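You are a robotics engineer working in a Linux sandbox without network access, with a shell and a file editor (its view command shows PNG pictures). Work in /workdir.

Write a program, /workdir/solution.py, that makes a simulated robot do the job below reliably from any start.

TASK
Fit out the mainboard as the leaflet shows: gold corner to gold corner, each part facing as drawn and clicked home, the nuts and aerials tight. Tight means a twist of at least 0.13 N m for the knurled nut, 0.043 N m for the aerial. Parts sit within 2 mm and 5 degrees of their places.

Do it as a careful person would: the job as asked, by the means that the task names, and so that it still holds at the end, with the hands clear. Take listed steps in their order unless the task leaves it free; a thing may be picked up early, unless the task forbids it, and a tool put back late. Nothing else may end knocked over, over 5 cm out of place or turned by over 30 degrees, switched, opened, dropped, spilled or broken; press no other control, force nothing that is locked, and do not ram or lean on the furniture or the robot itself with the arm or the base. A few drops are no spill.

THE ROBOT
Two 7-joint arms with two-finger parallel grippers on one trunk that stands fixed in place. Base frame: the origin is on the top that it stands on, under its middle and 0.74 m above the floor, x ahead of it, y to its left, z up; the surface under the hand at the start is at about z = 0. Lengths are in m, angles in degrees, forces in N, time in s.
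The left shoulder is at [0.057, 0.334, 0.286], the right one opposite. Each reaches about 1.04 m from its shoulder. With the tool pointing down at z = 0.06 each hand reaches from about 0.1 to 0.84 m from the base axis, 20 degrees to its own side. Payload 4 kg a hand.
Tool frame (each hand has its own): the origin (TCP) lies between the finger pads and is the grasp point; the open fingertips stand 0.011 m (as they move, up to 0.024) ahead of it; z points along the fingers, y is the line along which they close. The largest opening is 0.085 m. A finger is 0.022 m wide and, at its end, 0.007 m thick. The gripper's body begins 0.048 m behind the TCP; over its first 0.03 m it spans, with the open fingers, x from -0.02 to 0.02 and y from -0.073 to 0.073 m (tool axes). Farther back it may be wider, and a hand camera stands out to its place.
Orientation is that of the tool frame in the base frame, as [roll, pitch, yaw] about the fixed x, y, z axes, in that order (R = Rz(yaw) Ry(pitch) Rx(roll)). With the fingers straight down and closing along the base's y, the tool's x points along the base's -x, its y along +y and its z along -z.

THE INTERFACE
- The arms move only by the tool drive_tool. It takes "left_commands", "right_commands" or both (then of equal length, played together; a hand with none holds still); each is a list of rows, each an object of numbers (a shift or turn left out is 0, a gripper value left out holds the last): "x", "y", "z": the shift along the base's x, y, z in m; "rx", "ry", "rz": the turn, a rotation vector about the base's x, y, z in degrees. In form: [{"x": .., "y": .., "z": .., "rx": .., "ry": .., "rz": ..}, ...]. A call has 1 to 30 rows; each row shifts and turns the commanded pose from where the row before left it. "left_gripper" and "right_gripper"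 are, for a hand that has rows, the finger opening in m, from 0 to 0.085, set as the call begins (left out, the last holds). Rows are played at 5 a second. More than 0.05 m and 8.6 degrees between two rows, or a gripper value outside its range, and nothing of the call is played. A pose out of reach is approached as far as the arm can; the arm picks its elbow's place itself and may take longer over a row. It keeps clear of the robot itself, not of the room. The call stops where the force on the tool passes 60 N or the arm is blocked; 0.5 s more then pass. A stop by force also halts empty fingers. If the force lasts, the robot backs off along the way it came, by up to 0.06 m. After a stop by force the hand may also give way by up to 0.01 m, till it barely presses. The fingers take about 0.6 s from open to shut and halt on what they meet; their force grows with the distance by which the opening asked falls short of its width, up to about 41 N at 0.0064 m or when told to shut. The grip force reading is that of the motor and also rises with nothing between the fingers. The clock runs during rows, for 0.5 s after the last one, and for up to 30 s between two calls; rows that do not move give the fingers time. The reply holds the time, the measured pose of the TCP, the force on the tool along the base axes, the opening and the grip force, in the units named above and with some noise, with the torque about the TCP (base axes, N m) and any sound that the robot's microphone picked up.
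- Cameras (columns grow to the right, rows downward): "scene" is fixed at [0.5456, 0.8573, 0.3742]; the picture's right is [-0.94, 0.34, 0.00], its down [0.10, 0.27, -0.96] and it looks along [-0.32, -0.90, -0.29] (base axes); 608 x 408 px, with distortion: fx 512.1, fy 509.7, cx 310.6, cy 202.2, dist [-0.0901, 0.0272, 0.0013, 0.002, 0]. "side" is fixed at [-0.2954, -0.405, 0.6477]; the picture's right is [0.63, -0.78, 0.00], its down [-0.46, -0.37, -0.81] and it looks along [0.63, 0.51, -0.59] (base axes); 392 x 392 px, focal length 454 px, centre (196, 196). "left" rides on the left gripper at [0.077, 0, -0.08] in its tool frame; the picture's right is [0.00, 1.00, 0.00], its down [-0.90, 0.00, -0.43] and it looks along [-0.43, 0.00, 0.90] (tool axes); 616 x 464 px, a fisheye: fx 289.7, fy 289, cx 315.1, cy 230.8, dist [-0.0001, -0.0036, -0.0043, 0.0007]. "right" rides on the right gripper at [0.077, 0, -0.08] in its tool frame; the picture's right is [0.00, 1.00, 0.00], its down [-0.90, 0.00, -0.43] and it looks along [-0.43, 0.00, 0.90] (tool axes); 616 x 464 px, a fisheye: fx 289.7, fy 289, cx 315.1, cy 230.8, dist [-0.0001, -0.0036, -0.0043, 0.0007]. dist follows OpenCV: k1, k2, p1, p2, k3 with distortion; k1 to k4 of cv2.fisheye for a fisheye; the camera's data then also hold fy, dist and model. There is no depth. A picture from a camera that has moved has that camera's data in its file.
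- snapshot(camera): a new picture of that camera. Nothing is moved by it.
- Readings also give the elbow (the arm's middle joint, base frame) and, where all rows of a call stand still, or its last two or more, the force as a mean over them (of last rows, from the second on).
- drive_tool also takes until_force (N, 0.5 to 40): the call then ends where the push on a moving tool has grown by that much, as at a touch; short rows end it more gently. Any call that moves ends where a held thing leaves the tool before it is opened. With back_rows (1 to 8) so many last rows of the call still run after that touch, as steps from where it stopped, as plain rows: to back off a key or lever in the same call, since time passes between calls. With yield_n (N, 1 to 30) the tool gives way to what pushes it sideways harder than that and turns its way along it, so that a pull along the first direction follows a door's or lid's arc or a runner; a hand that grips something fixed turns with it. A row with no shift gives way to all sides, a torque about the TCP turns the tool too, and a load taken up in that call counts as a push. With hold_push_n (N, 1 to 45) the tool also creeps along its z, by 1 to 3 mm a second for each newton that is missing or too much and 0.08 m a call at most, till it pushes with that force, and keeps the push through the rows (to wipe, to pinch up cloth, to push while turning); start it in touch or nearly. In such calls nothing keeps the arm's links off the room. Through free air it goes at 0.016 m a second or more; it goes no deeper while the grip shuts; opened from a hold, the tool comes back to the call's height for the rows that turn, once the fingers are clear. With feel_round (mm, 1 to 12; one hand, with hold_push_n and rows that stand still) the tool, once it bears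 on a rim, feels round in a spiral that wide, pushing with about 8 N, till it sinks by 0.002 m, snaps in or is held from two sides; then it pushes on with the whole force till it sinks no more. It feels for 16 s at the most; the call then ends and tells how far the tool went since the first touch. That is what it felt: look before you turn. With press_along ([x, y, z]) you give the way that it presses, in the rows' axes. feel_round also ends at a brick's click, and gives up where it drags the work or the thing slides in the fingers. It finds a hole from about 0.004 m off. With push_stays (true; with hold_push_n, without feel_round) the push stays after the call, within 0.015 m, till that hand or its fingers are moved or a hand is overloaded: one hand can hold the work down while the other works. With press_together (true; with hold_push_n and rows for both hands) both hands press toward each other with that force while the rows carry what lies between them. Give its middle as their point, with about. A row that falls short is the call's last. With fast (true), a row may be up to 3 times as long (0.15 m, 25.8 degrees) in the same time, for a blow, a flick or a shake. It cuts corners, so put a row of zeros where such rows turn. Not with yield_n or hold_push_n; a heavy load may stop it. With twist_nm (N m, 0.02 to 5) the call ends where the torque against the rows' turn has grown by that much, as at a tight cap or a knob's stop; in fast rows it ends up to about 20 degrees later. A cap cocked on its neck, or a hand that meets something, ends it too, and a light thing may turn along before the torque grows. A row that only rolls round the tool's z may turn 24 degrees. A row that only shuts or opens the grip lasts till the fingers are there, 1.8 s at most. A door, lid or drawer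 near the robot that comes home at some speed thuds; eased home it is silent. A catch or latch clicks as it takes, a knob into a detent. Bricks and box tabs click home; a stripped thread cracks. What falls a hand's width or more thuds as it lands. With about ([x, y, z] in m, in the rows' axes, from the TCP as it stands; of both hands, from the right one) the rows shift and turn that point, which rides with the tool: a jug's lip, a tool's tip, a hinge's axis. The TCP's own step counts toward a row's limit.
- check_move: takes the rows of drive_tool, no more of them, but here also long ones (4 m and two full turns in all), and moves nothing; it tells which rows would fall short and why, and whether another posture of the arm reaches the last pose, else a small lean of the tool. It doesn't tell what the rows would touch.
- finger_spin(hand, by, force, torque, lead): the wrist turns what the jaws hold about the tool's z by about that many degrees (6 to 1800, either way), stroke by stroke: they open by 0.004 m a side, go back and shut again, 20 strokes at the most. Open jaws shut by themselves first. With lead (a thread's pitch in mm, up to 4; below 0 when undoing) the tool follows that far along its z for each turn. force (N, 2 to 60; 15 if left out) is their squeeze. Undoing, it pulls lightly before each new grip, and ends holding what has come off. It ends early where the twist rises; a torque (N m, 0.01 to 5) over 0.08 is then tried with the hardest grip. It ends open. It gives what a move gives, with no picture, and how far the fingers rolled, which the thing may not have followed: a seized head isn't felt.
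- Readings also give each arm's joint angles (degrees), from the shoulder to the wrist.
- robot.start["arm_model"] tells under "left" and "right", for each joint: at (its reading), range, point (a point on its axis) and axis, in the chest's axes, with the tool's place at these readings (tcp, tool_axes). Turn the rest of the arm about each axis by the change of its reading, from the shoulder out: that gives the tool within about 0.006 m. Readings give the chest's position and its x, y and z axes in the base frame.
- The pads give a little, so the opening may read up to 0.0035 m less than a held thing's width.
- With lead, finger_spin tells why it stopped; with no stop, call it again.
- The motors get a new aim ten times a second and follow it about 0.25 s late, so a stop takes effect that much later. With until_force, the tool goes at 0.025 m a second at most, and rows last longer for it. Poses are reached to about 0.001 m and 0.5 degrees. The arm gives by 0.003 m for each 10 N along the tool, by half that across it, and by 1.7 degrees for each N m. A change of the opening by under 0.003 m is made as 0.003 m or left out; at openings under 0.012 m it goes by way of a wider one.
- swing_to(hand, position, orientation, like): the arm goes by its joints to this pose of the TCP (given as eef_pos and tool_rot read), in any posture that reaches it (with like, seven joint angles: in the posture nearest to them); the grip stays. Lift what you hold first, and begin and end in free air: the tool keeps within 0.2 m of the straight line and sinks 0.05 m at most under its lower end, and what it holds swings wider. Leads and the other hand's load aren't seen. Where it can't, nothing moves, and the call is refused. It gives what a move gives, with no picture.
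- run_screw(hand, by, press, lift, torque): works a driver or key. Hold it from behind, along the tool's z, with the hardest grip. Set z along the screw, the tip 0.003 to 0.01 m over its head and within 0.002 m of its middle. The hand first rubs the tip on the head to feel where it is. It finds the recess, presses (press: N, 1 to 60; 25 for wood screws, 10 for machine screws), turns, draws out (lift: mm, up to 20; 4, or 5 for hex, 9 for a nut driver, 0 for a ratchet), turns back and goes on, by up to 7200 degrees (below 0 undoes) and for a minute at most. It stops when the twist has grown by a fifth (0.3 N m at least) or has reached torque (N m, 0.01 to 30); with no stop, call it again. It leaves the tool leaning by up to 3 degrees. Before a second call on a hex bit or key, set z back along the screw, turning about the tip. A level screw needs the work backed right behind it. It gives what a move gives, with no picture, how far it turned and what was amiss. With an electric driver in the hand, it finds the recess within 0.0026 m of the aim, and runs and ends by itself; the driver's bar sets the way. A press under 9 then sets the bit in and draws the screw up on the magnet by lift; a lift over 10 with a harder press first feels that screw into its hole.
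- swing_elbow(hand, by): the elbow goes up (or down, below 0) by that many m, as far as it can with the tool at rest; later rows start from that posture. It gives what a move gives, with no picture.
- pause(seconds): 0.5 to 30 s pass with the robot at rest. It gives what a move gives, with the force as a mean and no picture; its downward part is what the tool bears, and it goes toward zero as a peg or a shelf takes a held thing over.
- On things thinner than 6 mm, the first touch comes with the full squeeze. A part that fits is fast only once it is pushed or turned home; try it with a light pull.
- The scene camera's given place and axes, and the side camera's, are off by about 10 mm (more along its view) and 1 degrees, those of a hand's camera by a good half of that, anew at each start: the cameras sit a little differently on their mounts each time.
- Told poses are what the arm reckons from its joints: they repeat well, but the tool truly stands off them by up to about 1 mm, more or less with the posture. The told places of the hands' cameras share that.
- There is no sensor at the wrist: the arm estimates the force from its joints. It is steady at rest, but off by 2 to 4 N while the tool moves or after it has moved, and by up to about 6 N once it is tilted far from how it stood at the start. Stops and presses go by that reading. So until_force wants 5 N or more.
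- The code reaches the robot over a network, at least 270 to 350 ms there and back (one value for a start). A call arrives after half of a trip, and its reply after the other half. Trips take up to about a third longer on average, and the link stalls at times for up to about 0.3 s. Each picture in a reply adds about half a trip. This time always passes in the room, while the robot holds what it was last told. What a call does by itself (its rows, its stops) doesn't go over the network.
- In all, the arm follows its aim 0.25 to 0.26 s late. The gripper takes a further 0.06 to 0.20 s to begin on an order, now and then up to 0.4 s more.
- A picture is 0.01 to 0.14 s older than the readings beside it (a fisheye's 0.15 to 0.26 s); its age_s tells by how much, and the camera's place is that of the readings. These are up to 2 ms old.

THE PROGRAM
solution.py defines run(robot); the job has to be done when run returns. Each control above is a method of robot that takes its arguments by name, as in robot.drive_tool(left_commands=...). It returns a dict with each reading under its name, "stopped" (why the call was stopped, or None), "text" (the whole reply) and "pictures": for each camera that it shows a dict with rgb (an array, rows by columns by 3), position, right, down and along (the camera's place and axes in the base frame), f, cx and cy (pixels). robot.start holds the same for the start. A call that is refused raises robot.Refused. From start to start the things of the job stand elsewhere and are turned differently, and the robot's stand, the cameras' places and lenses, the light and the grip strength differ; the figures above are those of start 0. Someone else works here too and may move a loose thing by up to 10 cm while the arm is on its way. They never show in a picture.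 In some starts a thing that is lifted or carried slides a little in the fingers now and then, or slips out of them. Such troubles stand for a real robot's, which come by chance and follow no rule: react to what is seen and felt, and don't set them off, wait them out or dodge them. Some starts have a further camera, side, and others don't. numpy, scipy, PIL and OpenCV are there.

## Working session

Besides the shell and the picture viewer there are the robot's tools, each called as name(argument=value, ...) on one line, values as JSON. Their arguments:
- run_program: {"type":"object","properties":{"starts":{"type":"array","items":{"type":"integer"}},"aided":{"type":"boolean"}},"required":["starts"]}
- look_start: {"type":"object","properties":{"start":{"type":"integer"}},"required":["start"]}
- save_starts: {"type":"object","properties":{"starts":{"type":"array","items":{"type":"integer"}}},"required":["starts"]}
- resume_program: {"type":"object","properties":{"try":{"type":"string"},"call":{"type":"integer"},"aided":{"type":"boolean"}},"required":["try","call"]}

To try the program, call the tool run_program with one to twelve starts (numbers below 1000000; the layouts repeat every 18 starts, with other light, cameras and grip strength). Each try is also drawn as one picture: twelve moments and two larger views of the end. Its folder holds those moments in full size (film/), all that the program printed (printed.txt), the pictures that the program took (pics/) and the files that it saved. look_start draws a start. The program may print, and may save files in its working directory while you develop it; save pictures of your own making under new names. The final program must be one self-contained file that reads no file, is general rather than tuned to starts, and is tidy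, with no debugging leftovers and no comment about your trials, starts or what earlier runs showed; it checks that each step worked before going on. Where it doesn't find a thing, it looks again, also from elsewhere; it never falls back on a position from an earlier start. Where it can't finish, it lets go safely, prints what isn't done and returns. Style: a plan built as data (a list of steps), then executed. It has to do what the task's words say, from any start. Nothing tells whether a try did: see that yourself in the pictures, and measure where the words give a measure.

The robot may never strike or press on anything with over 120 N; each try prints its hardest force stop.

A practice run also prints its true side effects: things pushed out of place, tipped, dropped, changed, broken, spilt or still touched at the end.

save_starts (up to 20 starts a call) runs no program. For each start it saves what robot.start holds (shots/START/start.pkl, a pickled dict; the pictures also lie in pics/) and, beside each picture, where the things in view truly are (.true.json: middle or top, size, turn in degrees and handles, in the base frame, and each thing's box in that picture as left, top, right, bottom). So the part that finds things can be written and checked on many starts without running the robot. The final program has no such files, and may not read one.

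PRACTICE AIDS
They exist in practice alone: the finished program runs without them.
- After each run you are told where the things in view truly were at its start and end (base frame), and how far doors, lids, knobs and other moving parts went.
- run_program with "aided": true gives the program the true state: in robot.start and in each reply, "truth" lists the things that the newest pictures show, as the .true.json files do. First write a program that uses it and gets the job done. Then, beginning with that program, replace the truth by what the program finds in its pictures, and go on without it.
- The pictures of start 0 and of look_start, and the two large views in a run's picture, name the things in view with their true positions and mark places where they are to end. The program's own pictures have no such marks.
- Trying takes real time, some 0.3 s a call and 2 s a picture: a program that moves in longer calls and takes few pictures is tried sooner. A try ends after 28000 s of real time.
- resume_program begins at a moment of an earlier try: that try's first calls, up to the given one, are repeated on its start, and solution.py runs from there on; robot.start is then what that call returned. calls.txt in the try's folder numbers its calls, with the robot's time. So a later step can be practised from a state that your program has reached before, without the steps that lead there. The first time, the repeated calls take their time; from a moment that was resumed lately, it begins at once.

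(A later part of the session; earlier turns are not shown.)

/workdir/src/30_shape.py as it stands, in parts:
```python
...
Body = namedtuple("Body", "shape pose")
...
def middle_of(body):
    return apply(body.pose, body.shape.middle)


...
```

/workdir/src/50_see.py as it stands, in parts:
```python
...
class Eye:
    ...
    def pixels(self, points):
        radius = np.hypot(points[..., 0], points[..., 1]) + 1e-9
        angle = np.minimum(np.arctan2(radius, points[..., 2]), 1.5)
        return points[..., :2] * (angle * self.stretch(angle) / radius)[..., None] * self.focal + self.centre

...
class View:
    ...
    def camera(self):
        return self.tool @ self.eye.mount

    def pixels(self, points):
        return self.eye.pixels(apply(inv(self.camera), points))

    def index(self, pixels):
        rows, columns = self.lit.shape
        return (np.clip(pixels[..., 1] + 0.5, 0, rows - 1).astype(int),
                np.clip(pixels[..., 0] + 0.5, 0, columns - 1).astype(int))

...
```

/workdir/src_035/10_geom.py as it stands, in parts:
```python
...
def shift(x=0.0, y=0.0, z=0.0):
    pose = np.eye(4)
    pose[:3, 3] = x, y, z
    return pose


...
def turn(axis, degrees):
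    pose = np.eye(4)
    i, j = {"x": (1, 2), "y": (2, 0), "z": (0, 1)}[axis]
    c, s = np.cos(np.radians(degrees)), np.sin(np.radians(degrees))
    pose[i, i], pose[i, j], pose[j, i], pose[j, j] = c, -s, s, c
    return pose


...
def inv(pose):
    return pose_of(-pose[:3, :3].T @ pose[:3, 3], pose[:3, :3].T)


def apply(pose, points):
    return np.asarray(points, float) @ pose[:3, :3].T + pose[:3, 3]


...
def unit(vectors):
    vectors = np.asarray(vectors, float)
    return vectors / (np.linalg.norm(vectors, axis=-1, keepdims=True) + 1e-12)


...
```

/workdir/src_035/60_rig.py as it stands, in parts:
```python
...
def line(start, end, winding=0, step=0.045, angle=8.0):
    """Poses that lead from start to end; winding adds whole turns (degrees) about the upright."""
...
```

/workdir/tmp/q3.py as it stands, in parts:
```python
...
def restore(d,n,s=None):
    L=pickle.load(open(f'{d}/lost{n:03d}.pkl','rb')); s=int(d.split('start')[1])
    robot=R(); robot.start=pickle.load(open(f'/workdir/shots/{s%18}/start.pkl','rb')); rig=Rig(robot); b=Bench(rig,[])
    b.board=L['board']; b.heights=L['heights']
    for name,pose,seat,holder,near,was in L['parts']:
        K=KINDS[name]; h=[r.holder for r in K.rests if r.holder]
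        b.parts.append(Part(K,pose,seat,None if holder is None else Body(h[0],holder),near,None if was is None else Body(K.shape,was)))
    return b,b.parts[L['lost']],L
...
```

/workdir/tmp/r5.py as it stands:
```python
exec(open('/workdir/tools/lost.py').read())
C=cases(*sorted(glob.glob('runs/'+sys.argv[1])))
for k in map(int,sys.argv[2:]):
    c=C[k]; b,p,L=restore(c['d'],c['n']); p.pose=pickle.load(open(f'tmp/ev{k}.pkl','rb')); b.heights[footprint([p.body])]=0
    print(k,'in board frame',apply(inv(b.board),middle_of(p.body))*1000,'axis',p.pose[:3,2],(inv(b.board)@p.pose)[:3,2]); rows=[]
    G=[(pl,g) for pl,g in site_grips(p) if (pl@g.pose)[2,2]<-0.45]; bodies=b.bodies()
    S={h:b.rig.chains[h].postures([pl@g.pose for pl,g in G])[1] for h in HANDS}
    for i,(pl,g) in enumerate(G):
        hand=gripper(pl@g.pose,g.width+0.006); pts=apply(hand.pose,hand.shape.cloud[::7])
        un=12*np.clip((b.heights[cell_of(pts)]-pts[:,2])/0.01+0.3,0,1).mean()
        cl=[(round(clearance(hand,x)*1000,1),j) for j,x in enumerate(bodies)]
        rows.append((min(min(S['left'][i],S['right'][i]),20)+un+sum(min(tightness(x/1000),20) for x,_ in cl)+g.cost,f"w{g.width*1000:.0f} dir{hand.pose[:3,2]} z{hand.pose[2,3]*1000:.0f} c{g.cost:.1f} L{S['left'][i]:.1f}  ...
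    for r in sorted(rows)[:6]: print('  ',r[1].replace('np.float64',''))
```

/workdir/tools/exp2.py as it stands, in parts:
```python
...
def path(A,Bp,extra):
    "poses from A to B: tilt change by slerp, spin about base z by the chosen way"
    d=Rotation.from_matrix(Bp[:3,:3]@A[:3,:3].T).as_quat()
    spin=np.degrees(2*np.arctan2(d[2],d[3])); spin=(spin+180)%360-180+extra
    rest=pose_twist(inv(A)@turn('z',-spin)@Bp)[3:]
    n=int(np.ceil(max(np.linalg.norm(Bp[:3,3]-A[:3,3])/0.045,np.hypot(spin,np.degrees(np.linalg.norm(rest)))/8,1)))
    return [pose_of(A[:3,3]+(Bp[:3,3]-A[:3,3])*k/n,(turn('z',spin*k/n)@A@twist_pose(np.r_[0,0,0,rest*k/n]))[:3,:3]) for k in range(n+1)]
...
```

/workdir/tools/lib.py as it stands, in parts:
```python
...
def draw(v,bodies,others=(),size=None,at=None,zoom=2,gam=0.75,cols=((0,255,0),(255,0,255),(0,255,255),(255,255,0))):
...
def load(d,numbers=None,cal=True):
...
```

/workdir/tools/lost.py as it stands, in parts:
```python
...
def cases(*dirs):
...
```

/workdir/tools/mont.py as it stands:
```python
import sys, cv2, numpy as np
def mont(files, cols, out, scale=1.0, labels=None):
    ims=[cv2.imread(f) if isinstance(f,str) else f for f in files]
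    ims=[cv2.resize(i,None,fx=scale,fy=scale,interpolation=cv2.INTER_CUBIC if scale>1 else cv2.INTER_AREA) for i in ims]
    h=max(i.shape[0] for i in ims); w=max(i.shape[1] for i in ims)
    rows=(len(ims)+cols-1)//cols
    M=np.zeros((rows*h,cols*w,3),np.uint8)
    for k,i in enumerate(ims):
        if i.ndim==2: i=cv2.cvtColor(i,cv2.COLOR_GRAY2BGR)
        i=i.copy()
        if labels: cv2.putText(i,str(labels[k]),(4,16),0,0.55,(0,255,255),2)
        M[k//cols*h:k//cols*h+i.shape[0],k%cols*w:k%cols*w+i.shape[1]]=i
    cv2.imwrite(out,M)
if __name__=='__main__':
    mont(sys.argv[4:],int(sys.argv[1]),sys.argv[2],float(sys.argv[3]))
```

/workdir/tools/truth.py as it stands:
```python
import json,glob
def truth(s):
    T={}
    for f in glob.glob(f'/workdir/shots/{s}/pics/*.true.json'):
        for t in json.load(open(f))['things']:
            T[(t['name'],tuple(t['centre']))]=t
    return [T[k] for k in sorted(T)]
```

```bash
cd /workdir; cat tmp/q3.py | head -40; cat > tmp/pw.py <<'E'
import pickle,glob,re,numpy as np
for d in sorted(glob.glob('runs/02[1-9]*')+glob.glob('runs/03*')):
    vs=sorted(glob.glob(d+'/v*.pkl'))
    first=last=None; by=None
    for f in vs[:16]+vs[::-1][:60]:
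        try: T=pickle.load(open(f,'rb'))['truth'] or []
        except Exception: continue
        p=[t for t in T if t['name']=='power module']; b=[t for t in T if 'board' in t['name']]
        if p and b:
            r=(round((p[0]['yaw']-b[0]['yaw'])%360),p[0]['tilt'],round(p[0]['centre'][2],3))
            if f in vs[:16]: first=first or r
            else: last=last or r
    print(d,first,last)
E
python3 tmp/pw.py; du -sh runs; df -h . | tail -1
```

```text
exec(open('/workdir/tools/lib.py').read())
def trace(*a): pass
class R: pass
def restore(d,n,s=None):
    L=pickle.load(open(f'{d}/lost{n:03d}.pkl','rb')); s=int(d.split('start')[1])
    robot=R(); robot.start=pickle.load(open(f'/workdir/shots/{s%18}/start.pkl','rb')); rig=Rig(robot); b=Bench(rig,[])
    b.board=L['board']; b.heights=L['heights']
    for name,pose,seat,holder,near,was in L['parts']:
        K=KINDS[name]; h=[r.holder for r in K.rests if r.holder]
        b.parts.append(Part(K,pose,seat,None if holder is None else Body(h[0],holder),near,None if was is None else Body(K.shape,was)))
    return b,b.parts[L['lost']],L
if __name__=='__main__':
    d='runs/031_start12'; print(glob.glob(d+'/lost*'))
    b,p,L=restore(d,54); pl=Planner(b)
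    for q in b.parts:
        if q.kind.name=='knurled nut': q.pose=q.was.pose
    for q in b.parts:
        if q.kind.name=='knurled nut':
            for k in pl.picks(q,shift_mm(-62,-42,33))[:6]: print(f'{k.cost:.1f}',k.way.hand,k.way.pose[:3,3],k.way.pose[:3,2],k.way.pose[:3,0],k.aim)
runs/021_start54 (176, 90, 0.005) (176, 90, 0.005)
runs/021_start55 (71, 101, 0.009) (71, 101, 0.009)
runs/021_start57 (344, 90, 0.005) (344, 90, 0.005)
runs/021_start64 (99, 90, 0.005) (99, 90, 0.005)
runs/022_start21 (344, 90, 0.005) (344, 90, 0.005)
runs/022_start22 (211, 90, 0.005) (211, 90, 0.005)
runs/022_start8 (251, 90, 0.005) (251, 90, 0.005)
runs/023_start18 (176, 90, 0.005) (176, 90, 0.005)
runs/023_start21 (344, 90, 0.005) (344, 90, 0.005)
runs/023_start22 (211, 90, 0.005) (210, 90, 0.005)
runs/023_start8 (251, 90, 0.005) (251, 90, 0.005)
runs/024_start18 (176, 90, 0.005) (181, 0, 0.039)
runs/024_start19 (71, 101, 0.009) (161, 0, 0.019)
runs/024_start20 (2, 90, 0.005) (181, 0, 0.039)
runs/024_start21 (344, 90, 0.005) (180, 1, 0.039)
runs/024_start22 (211, 90, 0.005) (180, 0, 0.039)
runs/024_start8 (251, 90, 0.005) (180, 0, 0.039)
runs/025_start8 None None
runs/026_start8 None None
runs/027_start8 None None
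runs/029_start10 (99, 90, 0.005) (97, 90, 0.005)
runs/029_start19 (71, 101, 0.009) (0, 0, 0.039)
runs/029_start5 (38, 90, 0.005) (0, 0, 0.039)
runs/029_start6 (269, 90, 0.005) (0, 0, 0.039)
runs/029_start7 (66, 90, 0.005) (0, 0, 0.039)
runs/029_start9 (147, 90, 0.005) (147, 90, 0.005)
runs/030_start9 None None
runs/031_start11 (117, 90, 0.005) (359, 1, 0.04)
runs/031_start12 (26, 90, 0.005) (26, 90, 0.005)
runs/032_start12 None None
runs/033_start12 None None
runs/034_start12 (26, 90, 0.005) (26, 90, 0.005)
runs/034_start13 (317, 90, 0.005) (0, 0, 0.039)
runs/034_start14 (68, 90, 0.005) (0, 0, 0.039)
runs/034_start15 (259, 90, 0.005) (259, 90, 0.005)
runs/034_start16 (275, 90, 0.005) (0, 0, 0.039)
runs/034_start17 (340, 90, 0.005) (0, 0, 0.039)
runs/035_start12 (26, 90, 0.005) (26, 90, 0.005)
runs/035_start13 (317, 90, 0.005) (317, 90, 0.005)
runs/035_start14 (68, 90, 0.005) (0, 1, 0.039)
runs/035_start15 (259, 90, 0.005) (0, 0, 0.039)
runs/036_start2 (2, 90, 0.005) (2, 90, 0.005)
runs/037_start0 (176, 90, 0.005) (176, 90, 0.005)
runs/037_start1 (71, 101, 0.009) (71, 101, 0.009)
runs/037_start3 (344, 90, 0.005) (344, 90, 0.005)
runs/037_start4 (211, 90, 0.005) (211, 90, 0.005)
runs/038_start0 (176, 90, 0.005) (180, 0, 0.039)
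runs/038_start1 (71, 101, 0.009) (359, 0, 0.039)
runs/038_start3 (344, 90, 0.005) (180, 1, 0.039)
runs/038_start4 (211, 90, 0.005) (180, 0, 0.039)
9.0G	runs
/dev/vda        252G   11G   71G  13% /
```

```bash
cd /workdir; cat tools/lib.py | head -60; grep -n 'power' runs/038_start0/log.txt | cut -c1-170 | head -30;  grep -n 'power' runs/038_start1/log.txt | cut -c1-170 | head -30
```

```text
import glob,pickle,sys,time
sys.path.insert(0,'/workdir/tools')
from mont import mont
for _f in sorted(glob.glob('/workdir/src/*.py')): exec(compile(open(_f).read(),_f,'exec'))
np.set_printoptions(precision=2,suppress=True,linewidth=190)
CAL8={'right':np.array([-2.8315,-4.7833,-2.6204,-4.4176,6.6179,2.6875])/1000,'left':np.array([5.2659,3.846,10.6876,-0.6184,8.8816,-4.9653])/1000}
OFF8={'right':np.array([1.448,-1.018,-.334])/1000,'left':np.array([.154,.53,.03])/1000}
B8=shift(0.317,-0.003)@turn('z',-93.03)@shift_mm(-0.6,-0.15)
_eyes={}
def view8(f,h):
    d=pickle.load(open('/workdir/runs/'+f+'.pkl','rb')); pic=d['pic']; rd=d['rd']
    if h not in _eyes: _eyes[h]=Eye(pic); _eyes[h].mount=NOMINAL_MOUNT@twist_pose(CAL8[h])
    if h+'_eef_pos' in rd: p=rd[h+'_eef_pos']; w=rd[h+'_gripper_width']
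    else: p=np.array(pic['position'])-OFF8[h]-np.array([pic['right'],pic['down'],pic['along']]).T@NOMINAL_MOUNT[:3,:3].T@NOMINAL_MOUNT[:3,3]; w=.085
    v=View(_eyes[h],pic,p,w); v.rgb=pic['rgb']; v.rd=rd; return v
def draw(v,bodies,others=(),size=None,at=None,zoom=2,gam=0.75,cols=((0,255,0),(255,0,255),(0,255,255),(255,255,0))):
    im=(255*(v.rgb[...,::-1]/255)**gam).astype(np.uint8); H,W=im.shape[:2]
    if size is None: x0,y0,w,h=0,0,W,H
    else:
        c=v.pixels(middle_of(bodies[0]) if at is None else np.array(at)); w,h=size if hasattr(size,'__len__') else (size,size)
        x0=int(np.clip(c[0]-w/2,0,W-w)); y0=int(np.clip(c[1]-h/2,0,H-h))
    im=cv2.resize(im[y0:y0+h,x0:x0+w],None,fx=zoom,fy=zoom,interpolation=cv2.INTER_CUBIC)
    for k,b in enumerate(bodies):
        keep=v.fingers
        if b is v.fingers: v.fingers=Body(b.shape,shift(9,9,9))
        e=edge_candidates(v,b,[o for o in [*bodies,*others] if o is not b],2); v.fingers=keep
        if e is None: continue
        for p in (v.pixels(e[0])-[x0,y0]+.5)*zoom-.5: cv2.circle(im,(int(round(p[0]*8)),int(round(p[1]*8))),7,cols[k%len(cols)],-1,cv2.LINE_AA,3)
    return im
from truth import truth
import os
def rundir(s): return sorted(glob.glob(f'/workdir/runs/*_start{s}'))[-1]
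def load(d,numbers=None,cal=True):
    "views of a run folder; mounts from cal file if there"
    eyes={}; out=[]
    files=sorted(glob.glob(d+'/v*.pkl')) if numbers is None else [f'{d}/v{n:03d}.pkl' for n in numbers]
    for f in files:
        r=pickle.load(open(f,'rb')); h=r['hand']
        if h not in eyes: eyes[h]=Eye(h,r['pic'])
        eyes[h].mount=r['mount']
        v=View(eyes[h],r['pic'],r['rd'][h+'_eef_pos'],r['rd'][h+'_gripper_width']); v.rgb=r['pic']['rgb']; v.rd=r['rd']; v.hand=h; v.truth=r['truth']; v.number=int(f[-7:-4]); out.append(v)
    if cal and os.path.exists(d+'/cal.pkl'):
        c=pickle.load(open(d+'/cal.pkl','rb'))
        for h in eyes: eyes[h].mount=c[h][0]
    return out
def sdir(s): return glob.glob(f'/workdir/runs/01[789]_start{s}')[0]
def tw(T): return pose_twist(T)*np.repeat([1000,180/np.pi],3)
SH={'processor':'PROCESSOR','heat sink':'HEAT_SINK','knurled nut':'NUT','small fan':'FAN','memory module':'MEMORY','power module':'POWER_MODULE','graphics card':'CARD','boot stick':'STICK','solid-state drive':'DRIVE','aerial':'AERIAL'}
def true_bodies(s,things=None):
    out=[]
    for t in things or truth(s%18):
        if t['name'] not in SH: continue
        S=globals()[SH[t['name']]]; c=np.array(t['centre'])
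        if t['tilt']<45: R=[turn('z',t['yaw'])]
        elif S is NUT: R=[turn('z',t['yaw']+a)@turn('y',90) for a in (0,90,180,270)]
        else: R=[turn('z',t['yaw']+a)@turn('y',90) for a in (0,90,180,270)]
        out.append((t['name'],[Body(S,shift(*c)@r@shift(*-S.middle)) for r in R]))
    return out
KN={'processor':'processor','heat sink':'heat sink','knurled nut':'knurled nut','small fan':'fan','memory module':'memory module','power module':'power module','graphics card':'graphics card','boot stick':'boot stick','solid-state drive':'drive','aerial':'aerial'}
111:FIND power module v[24, 25] guess 0.62 close 0.71 o0.51 c0.89 at [383. 179.   5.] err [ 0.5  1.4 -0.1] yaw -4 tilt 91/90
1434:STEP Step(kind='power module', seat=(63, 35, 20), action='click', amount=30)
1435:PICK power module 6.6 0.3 left 67 [0.38 0.17 0.02] [-0.  0. -1.] pass
1441:FIT hover power module v274 s0.57 o0.43 c0.77 at [383. 179.   5.] err [ 0.3  0.6 -0.2] yaw 34 tilt 90/90
1462:FIT held 0.58 [0.58 0.41 0.36 0.35 0.11 0.12 0.1 ] d[-1.13  0.08  0.24 -0.01  1.62 -0.07] power module v276 s0.59 o0.48 c0.71 at [376. 113.  60.] err [ 0.3 -1.7  0.1
1463:FIT taker [-0.04  1.03  0.06] power module v275 s0.54 o0.41 c0.71 at [376. 114.  60.] err [ 0.3 -0.7  0.2] yaw -0 tilt 46/45
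1479:DROP power module 1 37 [372. 109.  58.] 
1524:FIND power module v[283, 284, 279, 280, 281, 282] guess 0.60 close 0.63 o0.52 c0.80 at [377. 142.   5.] err [-0.3  0.7 -0.5] yaw -178 tilt 95/90
1525:FOUND power module 11s at [377. 142.   5.] err [-0.3  0.6 -0.3] yaw -178 tilt 95/90
1526:PICK power module 6.2 0.0 left 67 [0.38 0.14 0.02] [ 0.  0. -1.] pass
1532:FIT hover power module v285 s0.61 o0.46 c0.81 at [377. 142.   5.] err [-0.2  0.6 -0.4] yaw -178 tilt 95/90
1551:FIT held 0.63 [0.63 0.41 0.44 0.11 0.1  0.13 0.12] d[ 1.03 -0.02 -0.14 -0.08 -1.18  0.04] power module v287 s0.60 o0.50 c0.72 at [376. 115.  62.] err [ 0.1  0.5 -0.1
1552:FIT taker [-0.02  0.72  0.09] power module v286 s0.62 o0.52 c0.74 at [376. 115.  62.] err [ 0.1  1.2 -0. ] yaw -180 tilt 46/42
1571:FIT held 0.65 [0.65 0.61 0.62 0.58 0.51 0.48 0.44] d[ 0.07  0.09  0.81 -0.04  0.11 -0.01] power module v288 s0.65 o0.50 c0.83 at [229. -20.  88.] err [ 0.1 -0.3 -0.9
1578:FIT held 0.63 [0.63 0.59 0.57 0.5  0.47 0.39 0.37] d[ 0.   -0.02 -0.15  0.   -0.03 -0.08] power module v289 s0.63 o0.50 c0.80 at [229. -20.  62.] err [ 0.   0.1 -1.5
1592:FIT home [-0.28  0.02 -0.39 -0.14  0.97  0.13] power module v290 s0.78 o0.71 c0.85 at [229. -19.  39.] err [-0.   0.5 -0.1] yaw 180 tilt 1/0
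109:FIND power module v[24, 25] guess 0.48 close 0.46 o0.27 c0.65 at [481. 242.   6.] err [-0.8  0.2 -3. ] yaw 30 tilt 90/101
479:STEP Step(kind='power module', seat=(63, 35, 20), action='click', amount=30)
480:PICK power module 7.4 1.2 left 67 [0.48 0.24 0.02] [-0.01 -0.26 -0.97] pass
487:FIT hover power module v79 s0.58 o0.46 c0.73 at [481. 242.   8.] err [-1.  -0.4 -0.8] yaw -2 tilt 107/101
503:DROP power module 9 34 [478. 227.  79.] 
547:FIND power module v[86, 87, 82, 83, 84, 85] guess 0.49 close 0.52 o0.46 c0.71 at [501. 231.   5.] err [-0.1 -0.1 -0.3] yaw -4 tilt 94/90
548:FOUND power module 9s at [501. 231.   5.] err [-0.1 -0.1 -0.2] yaw -4 tilt 90/90
549:PICK power module 6.0 0.0 left 67 [0.51 0.23 0.02] [-0. -0. -1.] pass
555:FIT hover power module v88 s0.62 o0.43 c0.87 at [501. 231.   5.] err [-0.3 -0.2 -0.2] yaw -4 tilt 90/90
576:FIT held 0.56 [0.56 0.4  0.47 0.09 0.09 0.12 0.13] d[-0.2   0.14  0.1  -0.08  1.69  0.05] power module v90 s0.64 o0.53 c0.79 at [ 376. -206.   61.] err [ 0.  -0.2  0.
577:FIT taker [-0.14  2.12  0.2 ] power module v89 s0.59 o0.47 c0.73 at [ 376. -204.   61.] err [-0.1  2.   0.3] yaw 0 tilt 48/45
592:FIT held 0.45 [0.45 0.45 0.39 0.34 0.31 0.32 0.23] d[-0.34  0.06 -0.92  0.07  0.04  0.02] power module v91 s0.45 o0.32 c0.65 at [303. -17.  90.] err [ 0.2  0.6 -0.1] 
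599:FIT held 0.53 [0.53 0.49 0.47 0.39 0.39 0.39 0.37] d[-0.17 -0.01 -0.57  0.01 -0.02  0.02] power module v92 s0.53 o0.40 c0.70 at [303. -16.  62.] err [-0.2 -0.1  0.1] 
613:FIT home [-0.07 -0.34 -0.1  -1.14  0.51 -0.3 ] power module v93 s0.66 o0.59 c0.75 at [303. -16.  40.] err [0.2 0.7 0.6] yaw 0 tilt 1/0
```

```bash
cd /workdir; export OMP_NUM_THREADS=1; cat > tmp/pw2.py <<'E'
exec(open('/workdir/tools/lib.py').read())
ims=[]
def crop(d,n,name='power module',size=150,z=3):
    v=load(d,[n])[0]; t=[t for t in v.truth if t['name']==name][0]
    return draw(v,[],at=t['centre'],size=size,zoom=z)
for n in (274,285,24,283): ims.append(crop('runs/038_start0',n))
ims.append(crop('runs/038_start0',290)); ims.append(crop('runs/038_start1',93))
cv2.imwrite('tmp/a.png',np.vstack([np.hstack(ims[:3]),np.hstack(ims[3:])]))
v=load('runs/038_start0',[0])[0]; print([ (t['name'],t['centre']) for t in v.truth if 'leaf' in t['name']])
E
python3 tmp/pw2.py; ls runs/00* -d | head -20 | tr '\n' ' '
```

```text
[]
runs/002_start0 runs/003_start8 runs/004_start8 runs/005_start8 runs/006_start8 runs/007_start8 runs/008_start8 runs/009_start8 
```

View /workdir/tmp/a.png

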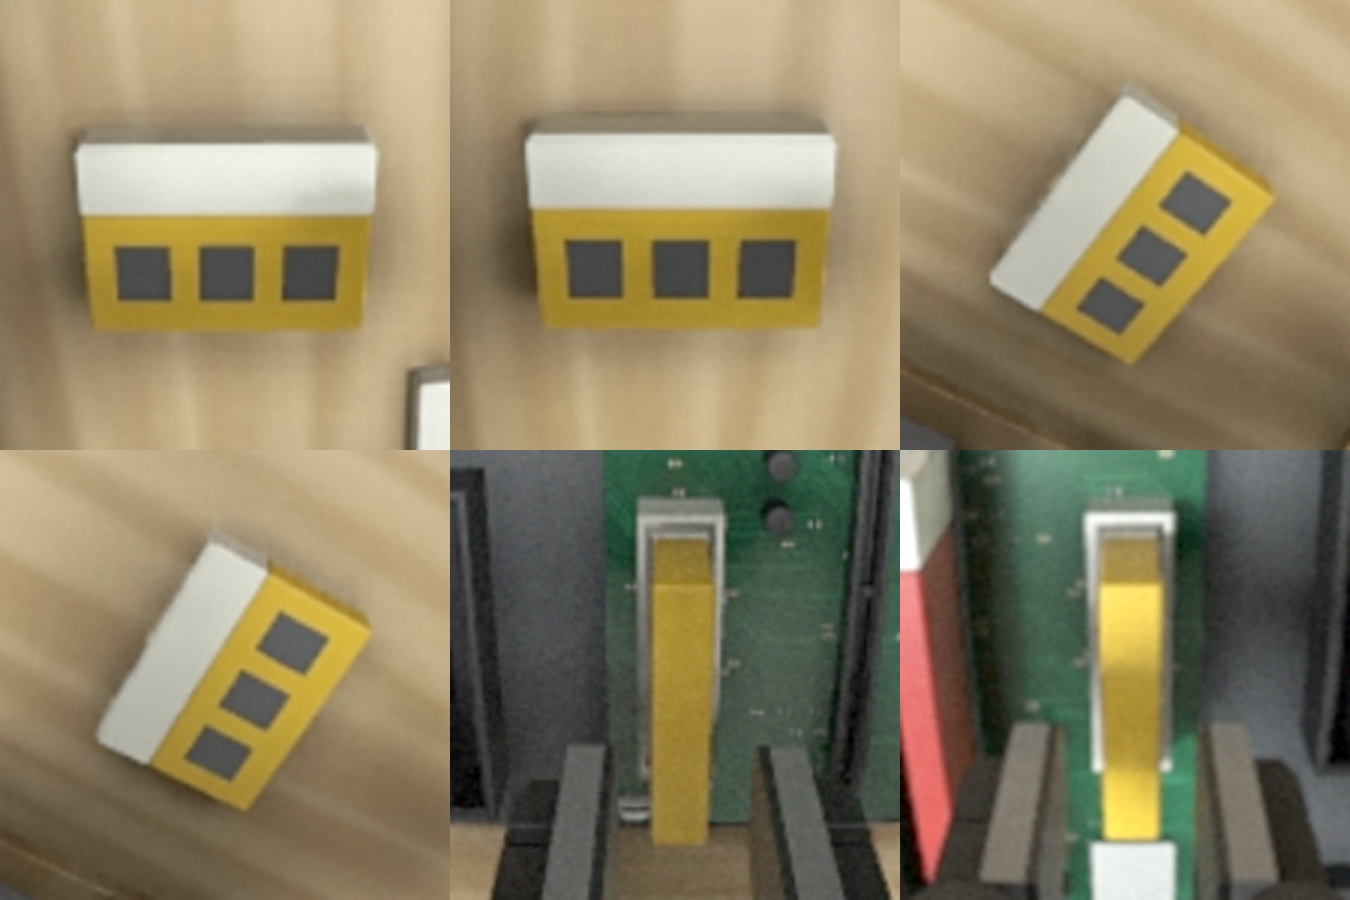

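```bash
cd /workdir; export OMP_NUM_THREADS=1 OPENBLAS_NUM_THREADS=1; python3 tmp/r5.py '038_*' 0 4 14 17 2>&1 | cut -c1-170; cat tools/sh.py tools/ev.py; python3 tools/sh.py '038_*' 0 4 14 17
```

```text
0 in board frame [-192.43   82.17    2.57] axis [-0. -1.  0.] [ 1.    0.02 -0.  ]
   w34 dir[-0. -0. -1.] z24 c0.0 L0.9 R2.5 unk0.0 [((-2.0), 5), ((3.0), 16)]
   w34 dir[-0. -0. -1.] z24 c0.0 L0.9 R2.5 unk0.0 [((-2.0), 5), ((3.0), 16)]
   w34 dir[-0.26  0.   -0.97] z26 c1.3 L0.0 R2.6 unk0.0 [((-1.9), 5), ((3.0), 16)]
   w34 dir[-0.26  0.   -0.97] z26 c1.3 L0.0 R2.6 unk0.0 [((-1.9), 5), ((3.0), 16)]
   w34 dir[-0.26  0.   -0.97] z26 c1.3 L0.2 R2.6 unk0.0 [((-1.9), 5), ((3.0), 16)]
   w34 dir[-0.26  0.   -0.97] z26 c1.3 L0.3 R2.7 unk0.0 [((-1.9), 5), ((3.0), 16)]
4 in board frame [ 23.09 114.53  18.98] axis [-0.2  -0.98  0.01] [ 0.98 -0.18  0.01]
Traceback (most recent call last):
  File "/workdir/tmp/r5.py", line 7, in <module>
    S={h:b.rig.chains[h].postures([pl@g.pose for pl,g in G])[1] for h in HANDS}
         ~~~~~~~~~~~~~~~~~~~~~~~~^^^^^^^^^^^^^^^^^^^^^^^^^^^
  File "/workdir/src/20_kin.py", line 74, in postures
    q, reached = self.solve(np.repeat(poses, seeds.shape[1], 0), seeds.reshape(-1, 7), 15)
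                 ~~~~~~~~~~^^^^^^^^^^^^^^^^^^^^^^^^^^^^^^^^^^^^^^^^^^^^^^^^^^^^^^^^^^^^^^^
  File "/workdir/src/20_kin.py", line 45, in solve
    if miss.max() < 3e-4:
       ~~~~~~~~^^
ValueError: zero-size array to reduction operation maximum which has no identity
"show found poses: python3 tools/sh.py glob cases"
exec(open('/workdir/tools/lost.py').read())
C=cases(*sorted(sum((glob.glob('runs/'+g) for g in sys.argv[1].split(',')),[]))); ims=[]
for k in map(int,sys.argv[2:]):
    c=C[k]; b,p,L,A,K,t,V=setup(c); T=np.array(t['centre'])
    near=[vs for vs in K if np.linalg.norm((np.mean([v.tool[:3,3] for v in vs],0)-T)[:2])<0.06]
    pose=pickle.load(open(f'tmp/ev{k}.pkl','rb')) if os.path.exists(f'tmp/ev{k}.pkl') else None
    row=[]
    for v in (A[:2]+(near[0] if near else A[2:4]))[:4]:
        px=int(np.clip(3.2*max(p.kind.shape.radius,0.025)*290/np.linalg.norm(v.camera[:3,3]-T),60,400))
        im=draw(v,[Body(p.kind.shape,pose)] if pose is not None else [],size=px,at=T,zoom=4); row.append(cv2.resize(im,(330,330),interpolation=cv2.INTER_AREA))
    cv2.putText(row[0],f"{k} "+c['name'],(3,14),0,0.5,(0,255,255),1); ims.append(np.hstack(row))
cv2.imwrite('tmp/a.png',np.vstack(ims))
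"offline check of finding dropped parts: python3 tools/ev.py glob [case numbers]"
exec(open('/workdir/tools/lost.py').read())
import multiprocessing as mp
cv2.setNumThreads(1)
C=cases(*sorted(sum((glob.glob('runs/'+g) for g in sys.argv[1].split(',')),[])))
def one(k):
    c=C[k]; t0=time.process_time()
    b,p,L,A,K,t,V=setup(c); kind=p.kind; T=np.array(t['centre'])
    rests=anyhow(kind) if 'anyhow' in globals() else kind.tumbled(0, (2, 3)) + [rest for floor in (0.008, 0.019, 0.032) for rest in kind.tumbled(floor, (6, 14))]
    point=np.r_[p.lost_near[:2],0.02]
    G=b.sightings(p,rests,A[:4],point,0.15)
    def d(s): return np.linalg.norm((apply(s.fit.pose,kind.shape.middle)-T)[:2])*1000
    good=[i for i,s in enumerate(G) if d(s)<15]
    out=f"{k:2d} {c['name']:18s} z{T[2]*1000:3.0f} t{t['tilt']:4.0f} | "+(f"#{good[0]} r{G[good[0]].rank:.2f} e%4.1f %4.0f"%err(p,G[good[0]].fit.pose,t) if good else 'MISS               ')+f" other {max([s.rank for s in G if d(s)>=15],default=0):.2f}"
    near=[vs for vs in K if np.linalg.norm((np.mean([v.tool[:3,3] for v in vs],0)-T)[:2])<0.06]
    if near:
        S=b.sightings(p,rests,near[0]+A[:4],apply(G[good[0]].fit.pose,kind.shape.middle) if good else T,0.025)
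        if S:
            b.adopt(p,S[0],near[0]+A[:4]); out+=f" | close r{S[0].rank:.2f} e%4.1f %4.0f"%err(p,p.pose,t)+f" yaw {(yaw_of(p.pose)-t['yaw']+180)%360-180:4.0f}"
            alt=[s for s in S if max(abs(np.array(err(p,s.fit.pose,t)))/[4,12])<1]
            out+=f" (true r{alt[0].rank:.2f})" if alt else " (true none)"
            pickle.dump(p.pose,open(f'tmp/ev{k}.pkl','wb'))
    return out+f" {time.process_time()-t0:.0f}s"
if __name__=='__main__':
    with mp.Pool(2) as P:
        for o in P.imap(one,list(map(int,sys.argv[2:])) or range(len(C))): print(o,flush=True)
```

```bash
cd /workdir; export OMP_NUM_THREADS=1 OPENBLAS_NUM_THREADS=1; python3 - <<'E'
exec(open('/workdir/tools/lost.py').read())
C=cases(*sorted(glob.glob('runs/038_*')))
for k in (0,1,4,10,14,17,18,23):
    c=C[k]; b,p,L=restore(c['d'],c['n'])
    if not os.path.exists(f'tmp/ev{k}.pkl'): print(k,'none'); continue
    P=pickle.load(open(f'tmp/ev{k}.pkl','rb')); print(k,c['d'],p.kind.name,(middle_of(Body(p.kind.shape,P))*1000).round(),'up in part frame',P[2,:3], 'board frame',(apply(inv(b.board),middle_of(Body(p.kind.shape,P)))*1000).round())
E
```

```text
0 runs/038_start0 memory module [282. 235.   3.] up in part frame [-1.  0.  0.] board frame [-192.   82.    3.]
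1 runs/038_start0 memory module [268. 259.  15.] up in part frame [0.74 0.01 0.67] board frame [-216.   68.   15.]
4 runs/038_start0 drive [310.  19.  19.] up in part frame [0.89 0.45 0.01] board frame [ 23. 115.  19.]
10 runs/038_start1 drive [262.  59.  22.] up in part frame [0.91 0.   0.41] board frame [ 49. 120.  22.]
14 runs/038_start3 memory module [295.  88.   7.] up in part frame [-0.94  0.    0.35] board frame [-147.  -10.    6.]
17 runs/038_start3 graphics card [411.  -3.  20.] up in part frame [-0.03  0.79  0.61] board frame [-58. 107.  19.]
18 runs/038_start3 drive [268. 131.  33.] up in part frame [-0.13 -0.99  0.02] board frame [-190.  -38.   32.]
23 runs/038_start4 drive [279.  61.  35.] up in part frame [ 0.97 -0.04  0.24] board frame [-67.   2.  34.]
```

View /workdir/tmp/a.png

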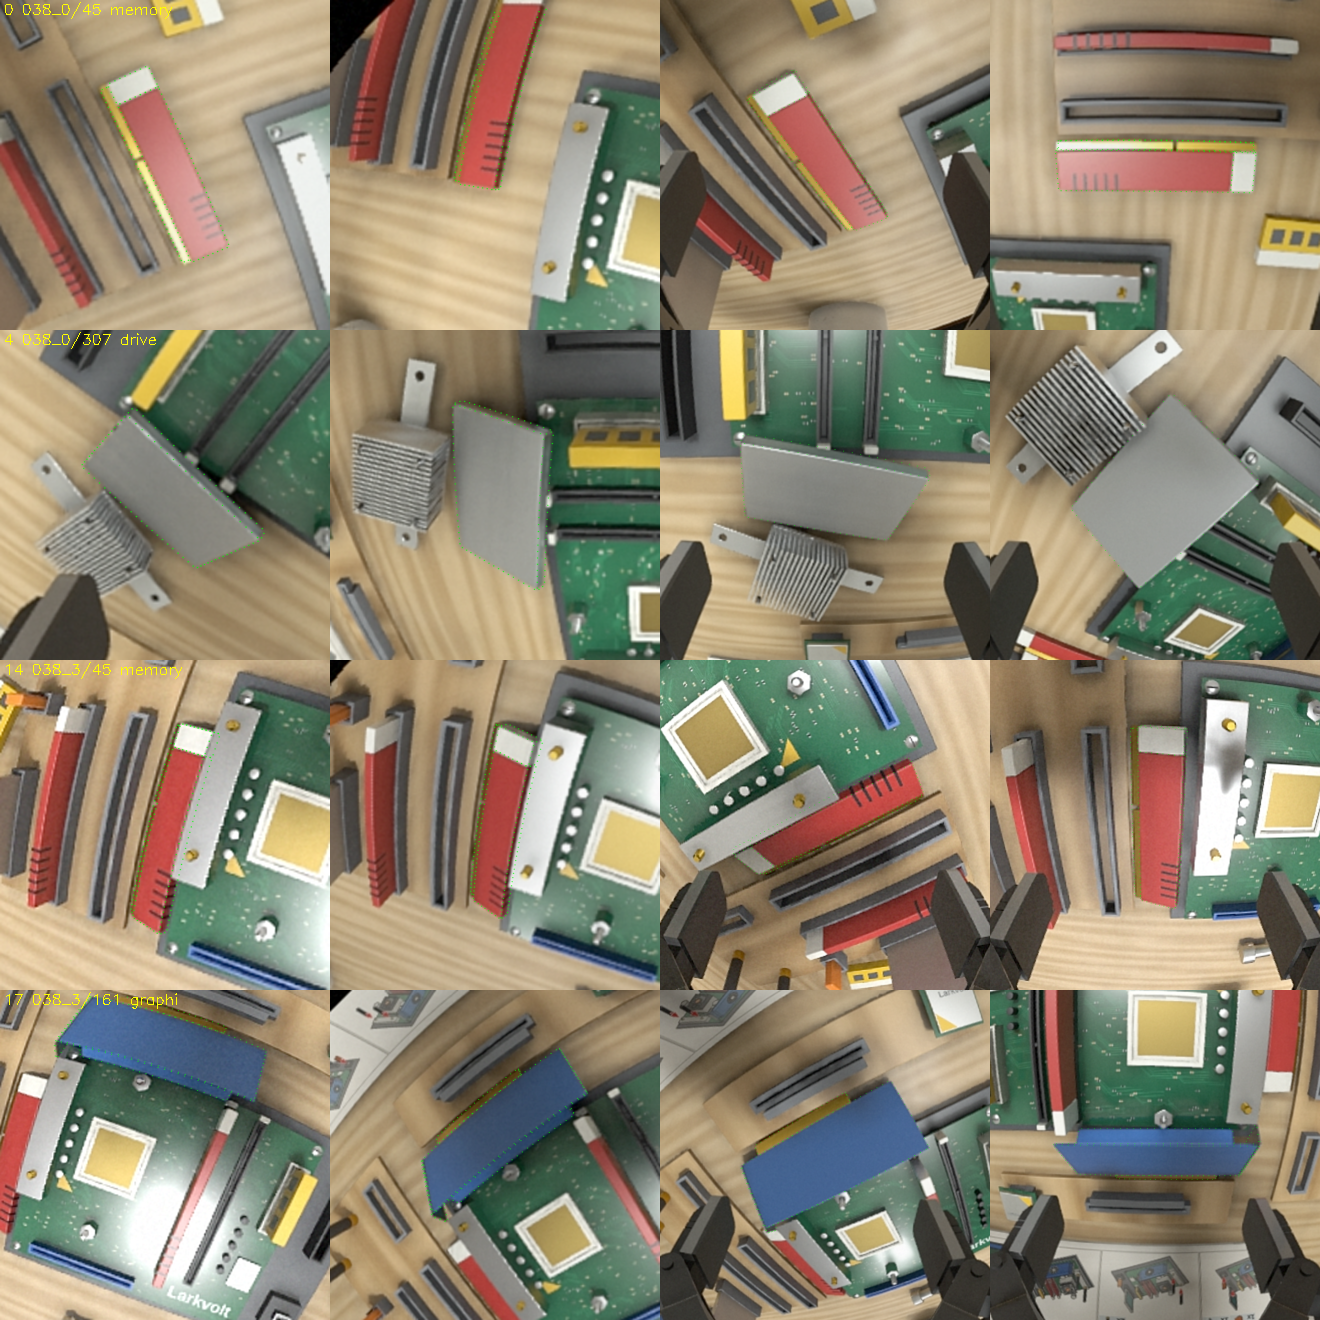

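```bash
cd /workdir; export OMP_NUM_THREADS=1; python3 - <<'E'
import json,glob
f=sorted(glob.glob('shots/0/pics/*scene*true.json'))[0]
T=json.load(open(f)); T=T if isinstance(T,list) else list(T.values())[0]
for t in T: print({k:v for k,v in t.items() if k!='box'})
E
cat tools/truth.py; cat > tmp/ortho.py <<'E'
exec(open('/workdir/tools/lib.py').read())
def ortho(views,frame,xr,yr,z=0.0,res=0.0007):
    xs=np.arange(*xr,res); ys=np.arange(yr[1],yr[0],-res); G=np.stack(np.meshgrid(xs,ys),-1); P=apply(frame,np.dstack([G,np.zeros(G.shape[:2])])); P[...,2]=z
    acc=np.zeros(P.shape); W=np.zeros(P.shape[:2])+1e-30
    for v in views:
        px=np.float32(v.pixels(P)); d=v.camera[:3,3]-P; w=v.clear[v.index(px)]*(unit(d)[...,2]/np.linalg.norm(d,axis=2)/4)**10
        acc+=cv2.remap(v.rgb,px,None,cv2.INTER_CUBIC)*w[...,None]; W+=w
    return np.uint8(np.clip(acc/W[...,None],0,255))[...,::-1].copy()
if __name__=='__main__':
    rows=[]
    for d in sys.argv[1:]:
        V=load(d,range(0,44)); last={v.hand:v.eye.mount for v in V}
        T={}
        for v in V:
            for t in v.truth or (): T.setdefault(t['name'],t)
        row=[]
        for nm in ('solid-state drive','graphics card'):
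            t=T[nm]; fr=shift(*t['centre'])@turn('z',t['yaw']); im=ortho(V,fr,(-0.16,0.16),(-0.12,0.12),0.006,0.0005)
            for k in range(0,640,40): cv2.line(im,(k,0),(k,8),(0,0,255),1); cv2.line(im,(0,k),(8,k),(0,0,255),1)
            cv2.drawMarker(im,(320,240),(0,0,255),0,14); row.append(im)
        rows.append(np.hstack(row))
    cv2.imwrite('tmp/a.png',np.vstack(rows))
E
python3 tmp/ortho.py runs/038_start0 runs/034_start13 runs/029_start6
```

```text
import json,glob
def truth(s):
    T={}
    for f in glob.glob(f'/workdir/shots/{s}/pics/*.true.json'):
        for t in json.load(open(f))['things']:
            T[(t['name'],tuple(t['centre']))]=t
    return [T[k] for k in sorted(T)]Traceback (most recent call last):
  File "<stdin>", line 4, in <module>
TypeError: 'float' object is not iterable
```

```bash
cd /workdir; python3 - <<'E'
import sys; sys.path.insert(0,'tools')
from truth import truth
for t in truth(0): print({k:v for k,v in t.items() if k not in('box',)})
E
```

```text
{'name': 'aerial', 'centre': [0.418, 0.364, 0.041], 'size': [0.012, 0.012, 0.07], 'yaw': -90.0, 'tilt': 0, 'foot_top_z': [0.006, 0.076]}
{'name': 'aerial', 'centre': [0.443, 0.32, 0.041], 'size': [0.012, 0.012, 0.07], 'yaw': -90.0, 'tilt': 0, 'foot_top_z': [0.006, 0.076]}
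{'name': 'boot stick', 'centre': [0.359, 0.358, 0.027], 'size': [0.017, 0.008, 0.042], 'yaw': -90.0, 'tilt': 2, 'foot_top_z': [0.006, 0.048]}
{'name': 'graphics card', 'centre': [0.462, 0.123, 0.04], 'size': [0.136, 0.016, 0.068], 'yaw': -90.0, 'tilt': 0, 'foot_top_z': [0.006, 0.074]}
{'name': 'heat sink', 'centre': [0.372, -0.003, 0.019], 'size': [0.054, 0.134, 0.038], 'yaw': 158.0, 'tilt': 0, 'foot_top_z': [0.0, 0.038]}
{'name': 'knurled nut', 'centre': [0.04, -0.084, 0.01], 'size': [0.02, 0.02, 0.028], 'yaw': 131.0, 'tilt': 90, 'foot_top_z': [0.0, 0.02]}
{'name': 'knurled nut', 'centre': [0.221, -0.162, 0.01], 'size': [0.02, 0.02, 0.028], 'yaw': 42.0, 'tilt': 90, 'foot_top_z': [0.0, 0.02]}
{'name': 'mainboard leaflet', 'centre': [0.614, 0.097, 0.133], 'size': [0.42, 0.193, 0.265], 'yaw': -91.0, 'tilt': 0, 'foot_top_z': [0.0, 0.265]}
{'name': 'mainboard test stand', 'centre': [0.195, 0.044, 0.021], 'size': [0.27, 0.19, 0.043], 'yaw': -91.0, 'tilt': 0, 'foot_top_z': [0.0, 0.043]}
{'name': 'memory module', 'centre': [0.293, 0.274, 0.023], 'size': [0.007, 0.131, 0.034], 'yaw': -90.0, 'tilt': 2, 'foot_top_z': [0.006, 0.04]}
{'name': 'memory module', 'centre': [0.293, 0.316, 0.023], 'size': [0.007, 0.131, 0.034], 'yaw': -90.0, 'tilt': 2, 'foot_top_z': [0.006, 0.04]}
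{'name': 'power module', 'centre': [0.383, 0.178, 0.005], 'size': [0.01, 0.051, 0.038], 'yaw': 85.0, 'tilt': 90, 'foot_top_z': [0.0, 0.01]}
{'name': 'processor', 'centre': [0.468, 0.019, 0.021], 'size': [0.04, 0.04, 0.006], 'yaw': -90.0, 'tilt': 0, 'foot_top_z': [0.018, 0.024]}
{'name': 'small fan', 'centre': [0.459, -0.171, 0.008], 'size': [0.05, 0.05, 0.015], 'yaw': 109.0, 'tilt': 0, 'foot_top_z': [0.0, 0.015]}
{'name': 'solid-state drive', 'centre': [0.273, 0.36, 0.056], 'size': [0.007, 0.07, 0.1], 'yaw': -90.0, 'tilt': 0, 'foot_top_z': [0.006, 0.106]}
{'name': 'torn diaphragm', 'centre': [0.328, -0.258, 0.007], 'size': [0.042, 0.042, 0.014], 'yaw': -90.0, 'tilt': 0, 'foot_top_z': [0.0, 0.014]}
```

View /workdir/tmp/a.png

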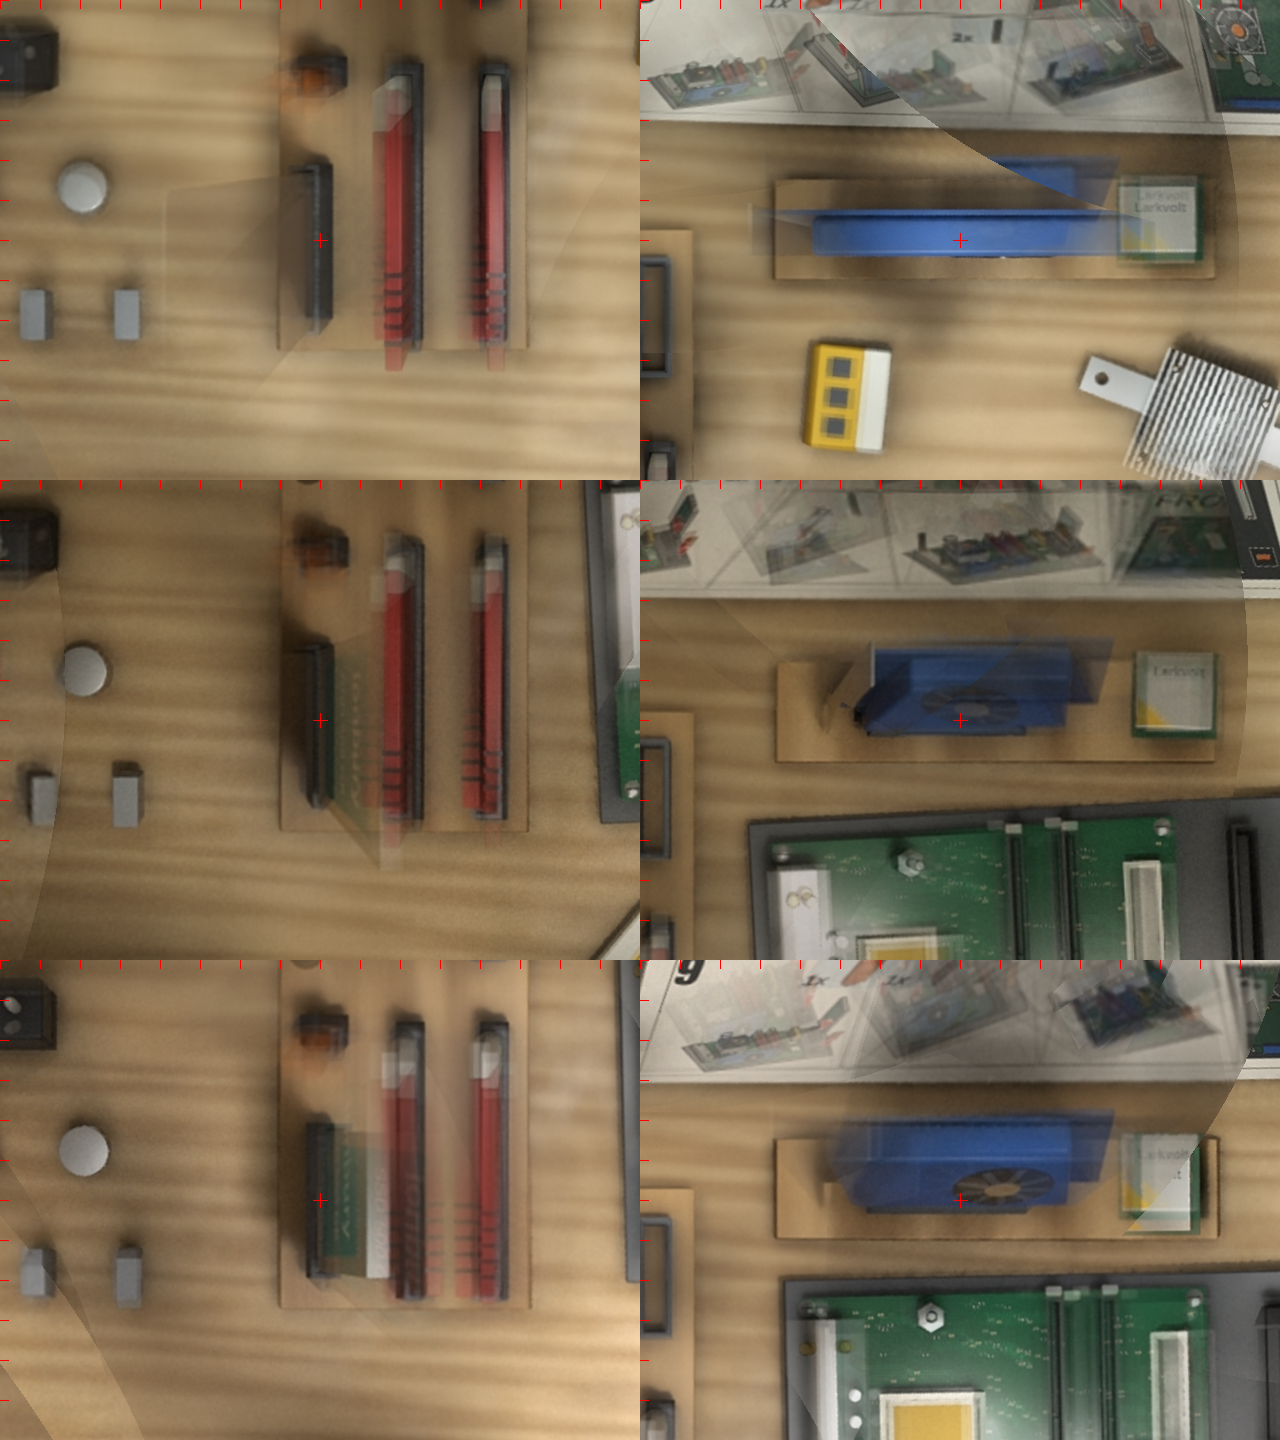

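```bash
cd /workdir; export OMP_NUM_THREADS=1; cat > tmp/dr.py <<'E'
exec(open('/workdir/tools/lost.py').read())
C=cases(*sorted(glob.glob('runs/038_*'))); rows=[]
for k in (10,18,23):
    c=C[k]; d=c['d']; cand=[]
    for f in sorted(glob.glob(d+'/v*.pkl'))[c['n']:c['n']+40]:
        r=pickle.load(open(f,'rb')); t=[t for t in r['truth'] or () if t['name']=='solid-state drive']
        if t: cand.append((np.linalg.norm(np.array(r['pic']['position'])-t[0]['centre']),int(f[-7:-4]),t[0]))
    cand.sort(key=lambda x:x[0]); ims=[]; used=[]
    for dist,n,t in cand:
        v=load(d,[n])[0]; u=unit(v.camera[:3,3]-t['centre'])
        if any(u@w>0.96 and np.linalg.norm(np.subtract(t['centre'],cc))<0.005 for w,cc in used): continue
        used.append((u,t['centre']))
        px=int(np.clip(0.16*290/dist,60,400)); im=cv2.resize(draw(v,[],size=px,at=t['centre'],zoom=3),(380,380),interpolation=cv2.INTER_AREA)
        cv2.putText(im,f"{k} v{n} t{t['tilt']} z{t['centre'][2]}",(3,14),0,0.5,(0,255,255),1); ims.append(im)
        if len(ims)==4: break
    while len(ims)<4: ims.append(np.zeros((380,380,3),np.uint8))
    rows.append(np.hstack(ims))
cv2.imwrite('tmp/a.png',np.vstack(rows))
E
python3 tmp/dr.py
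```

```text
(no output)
```

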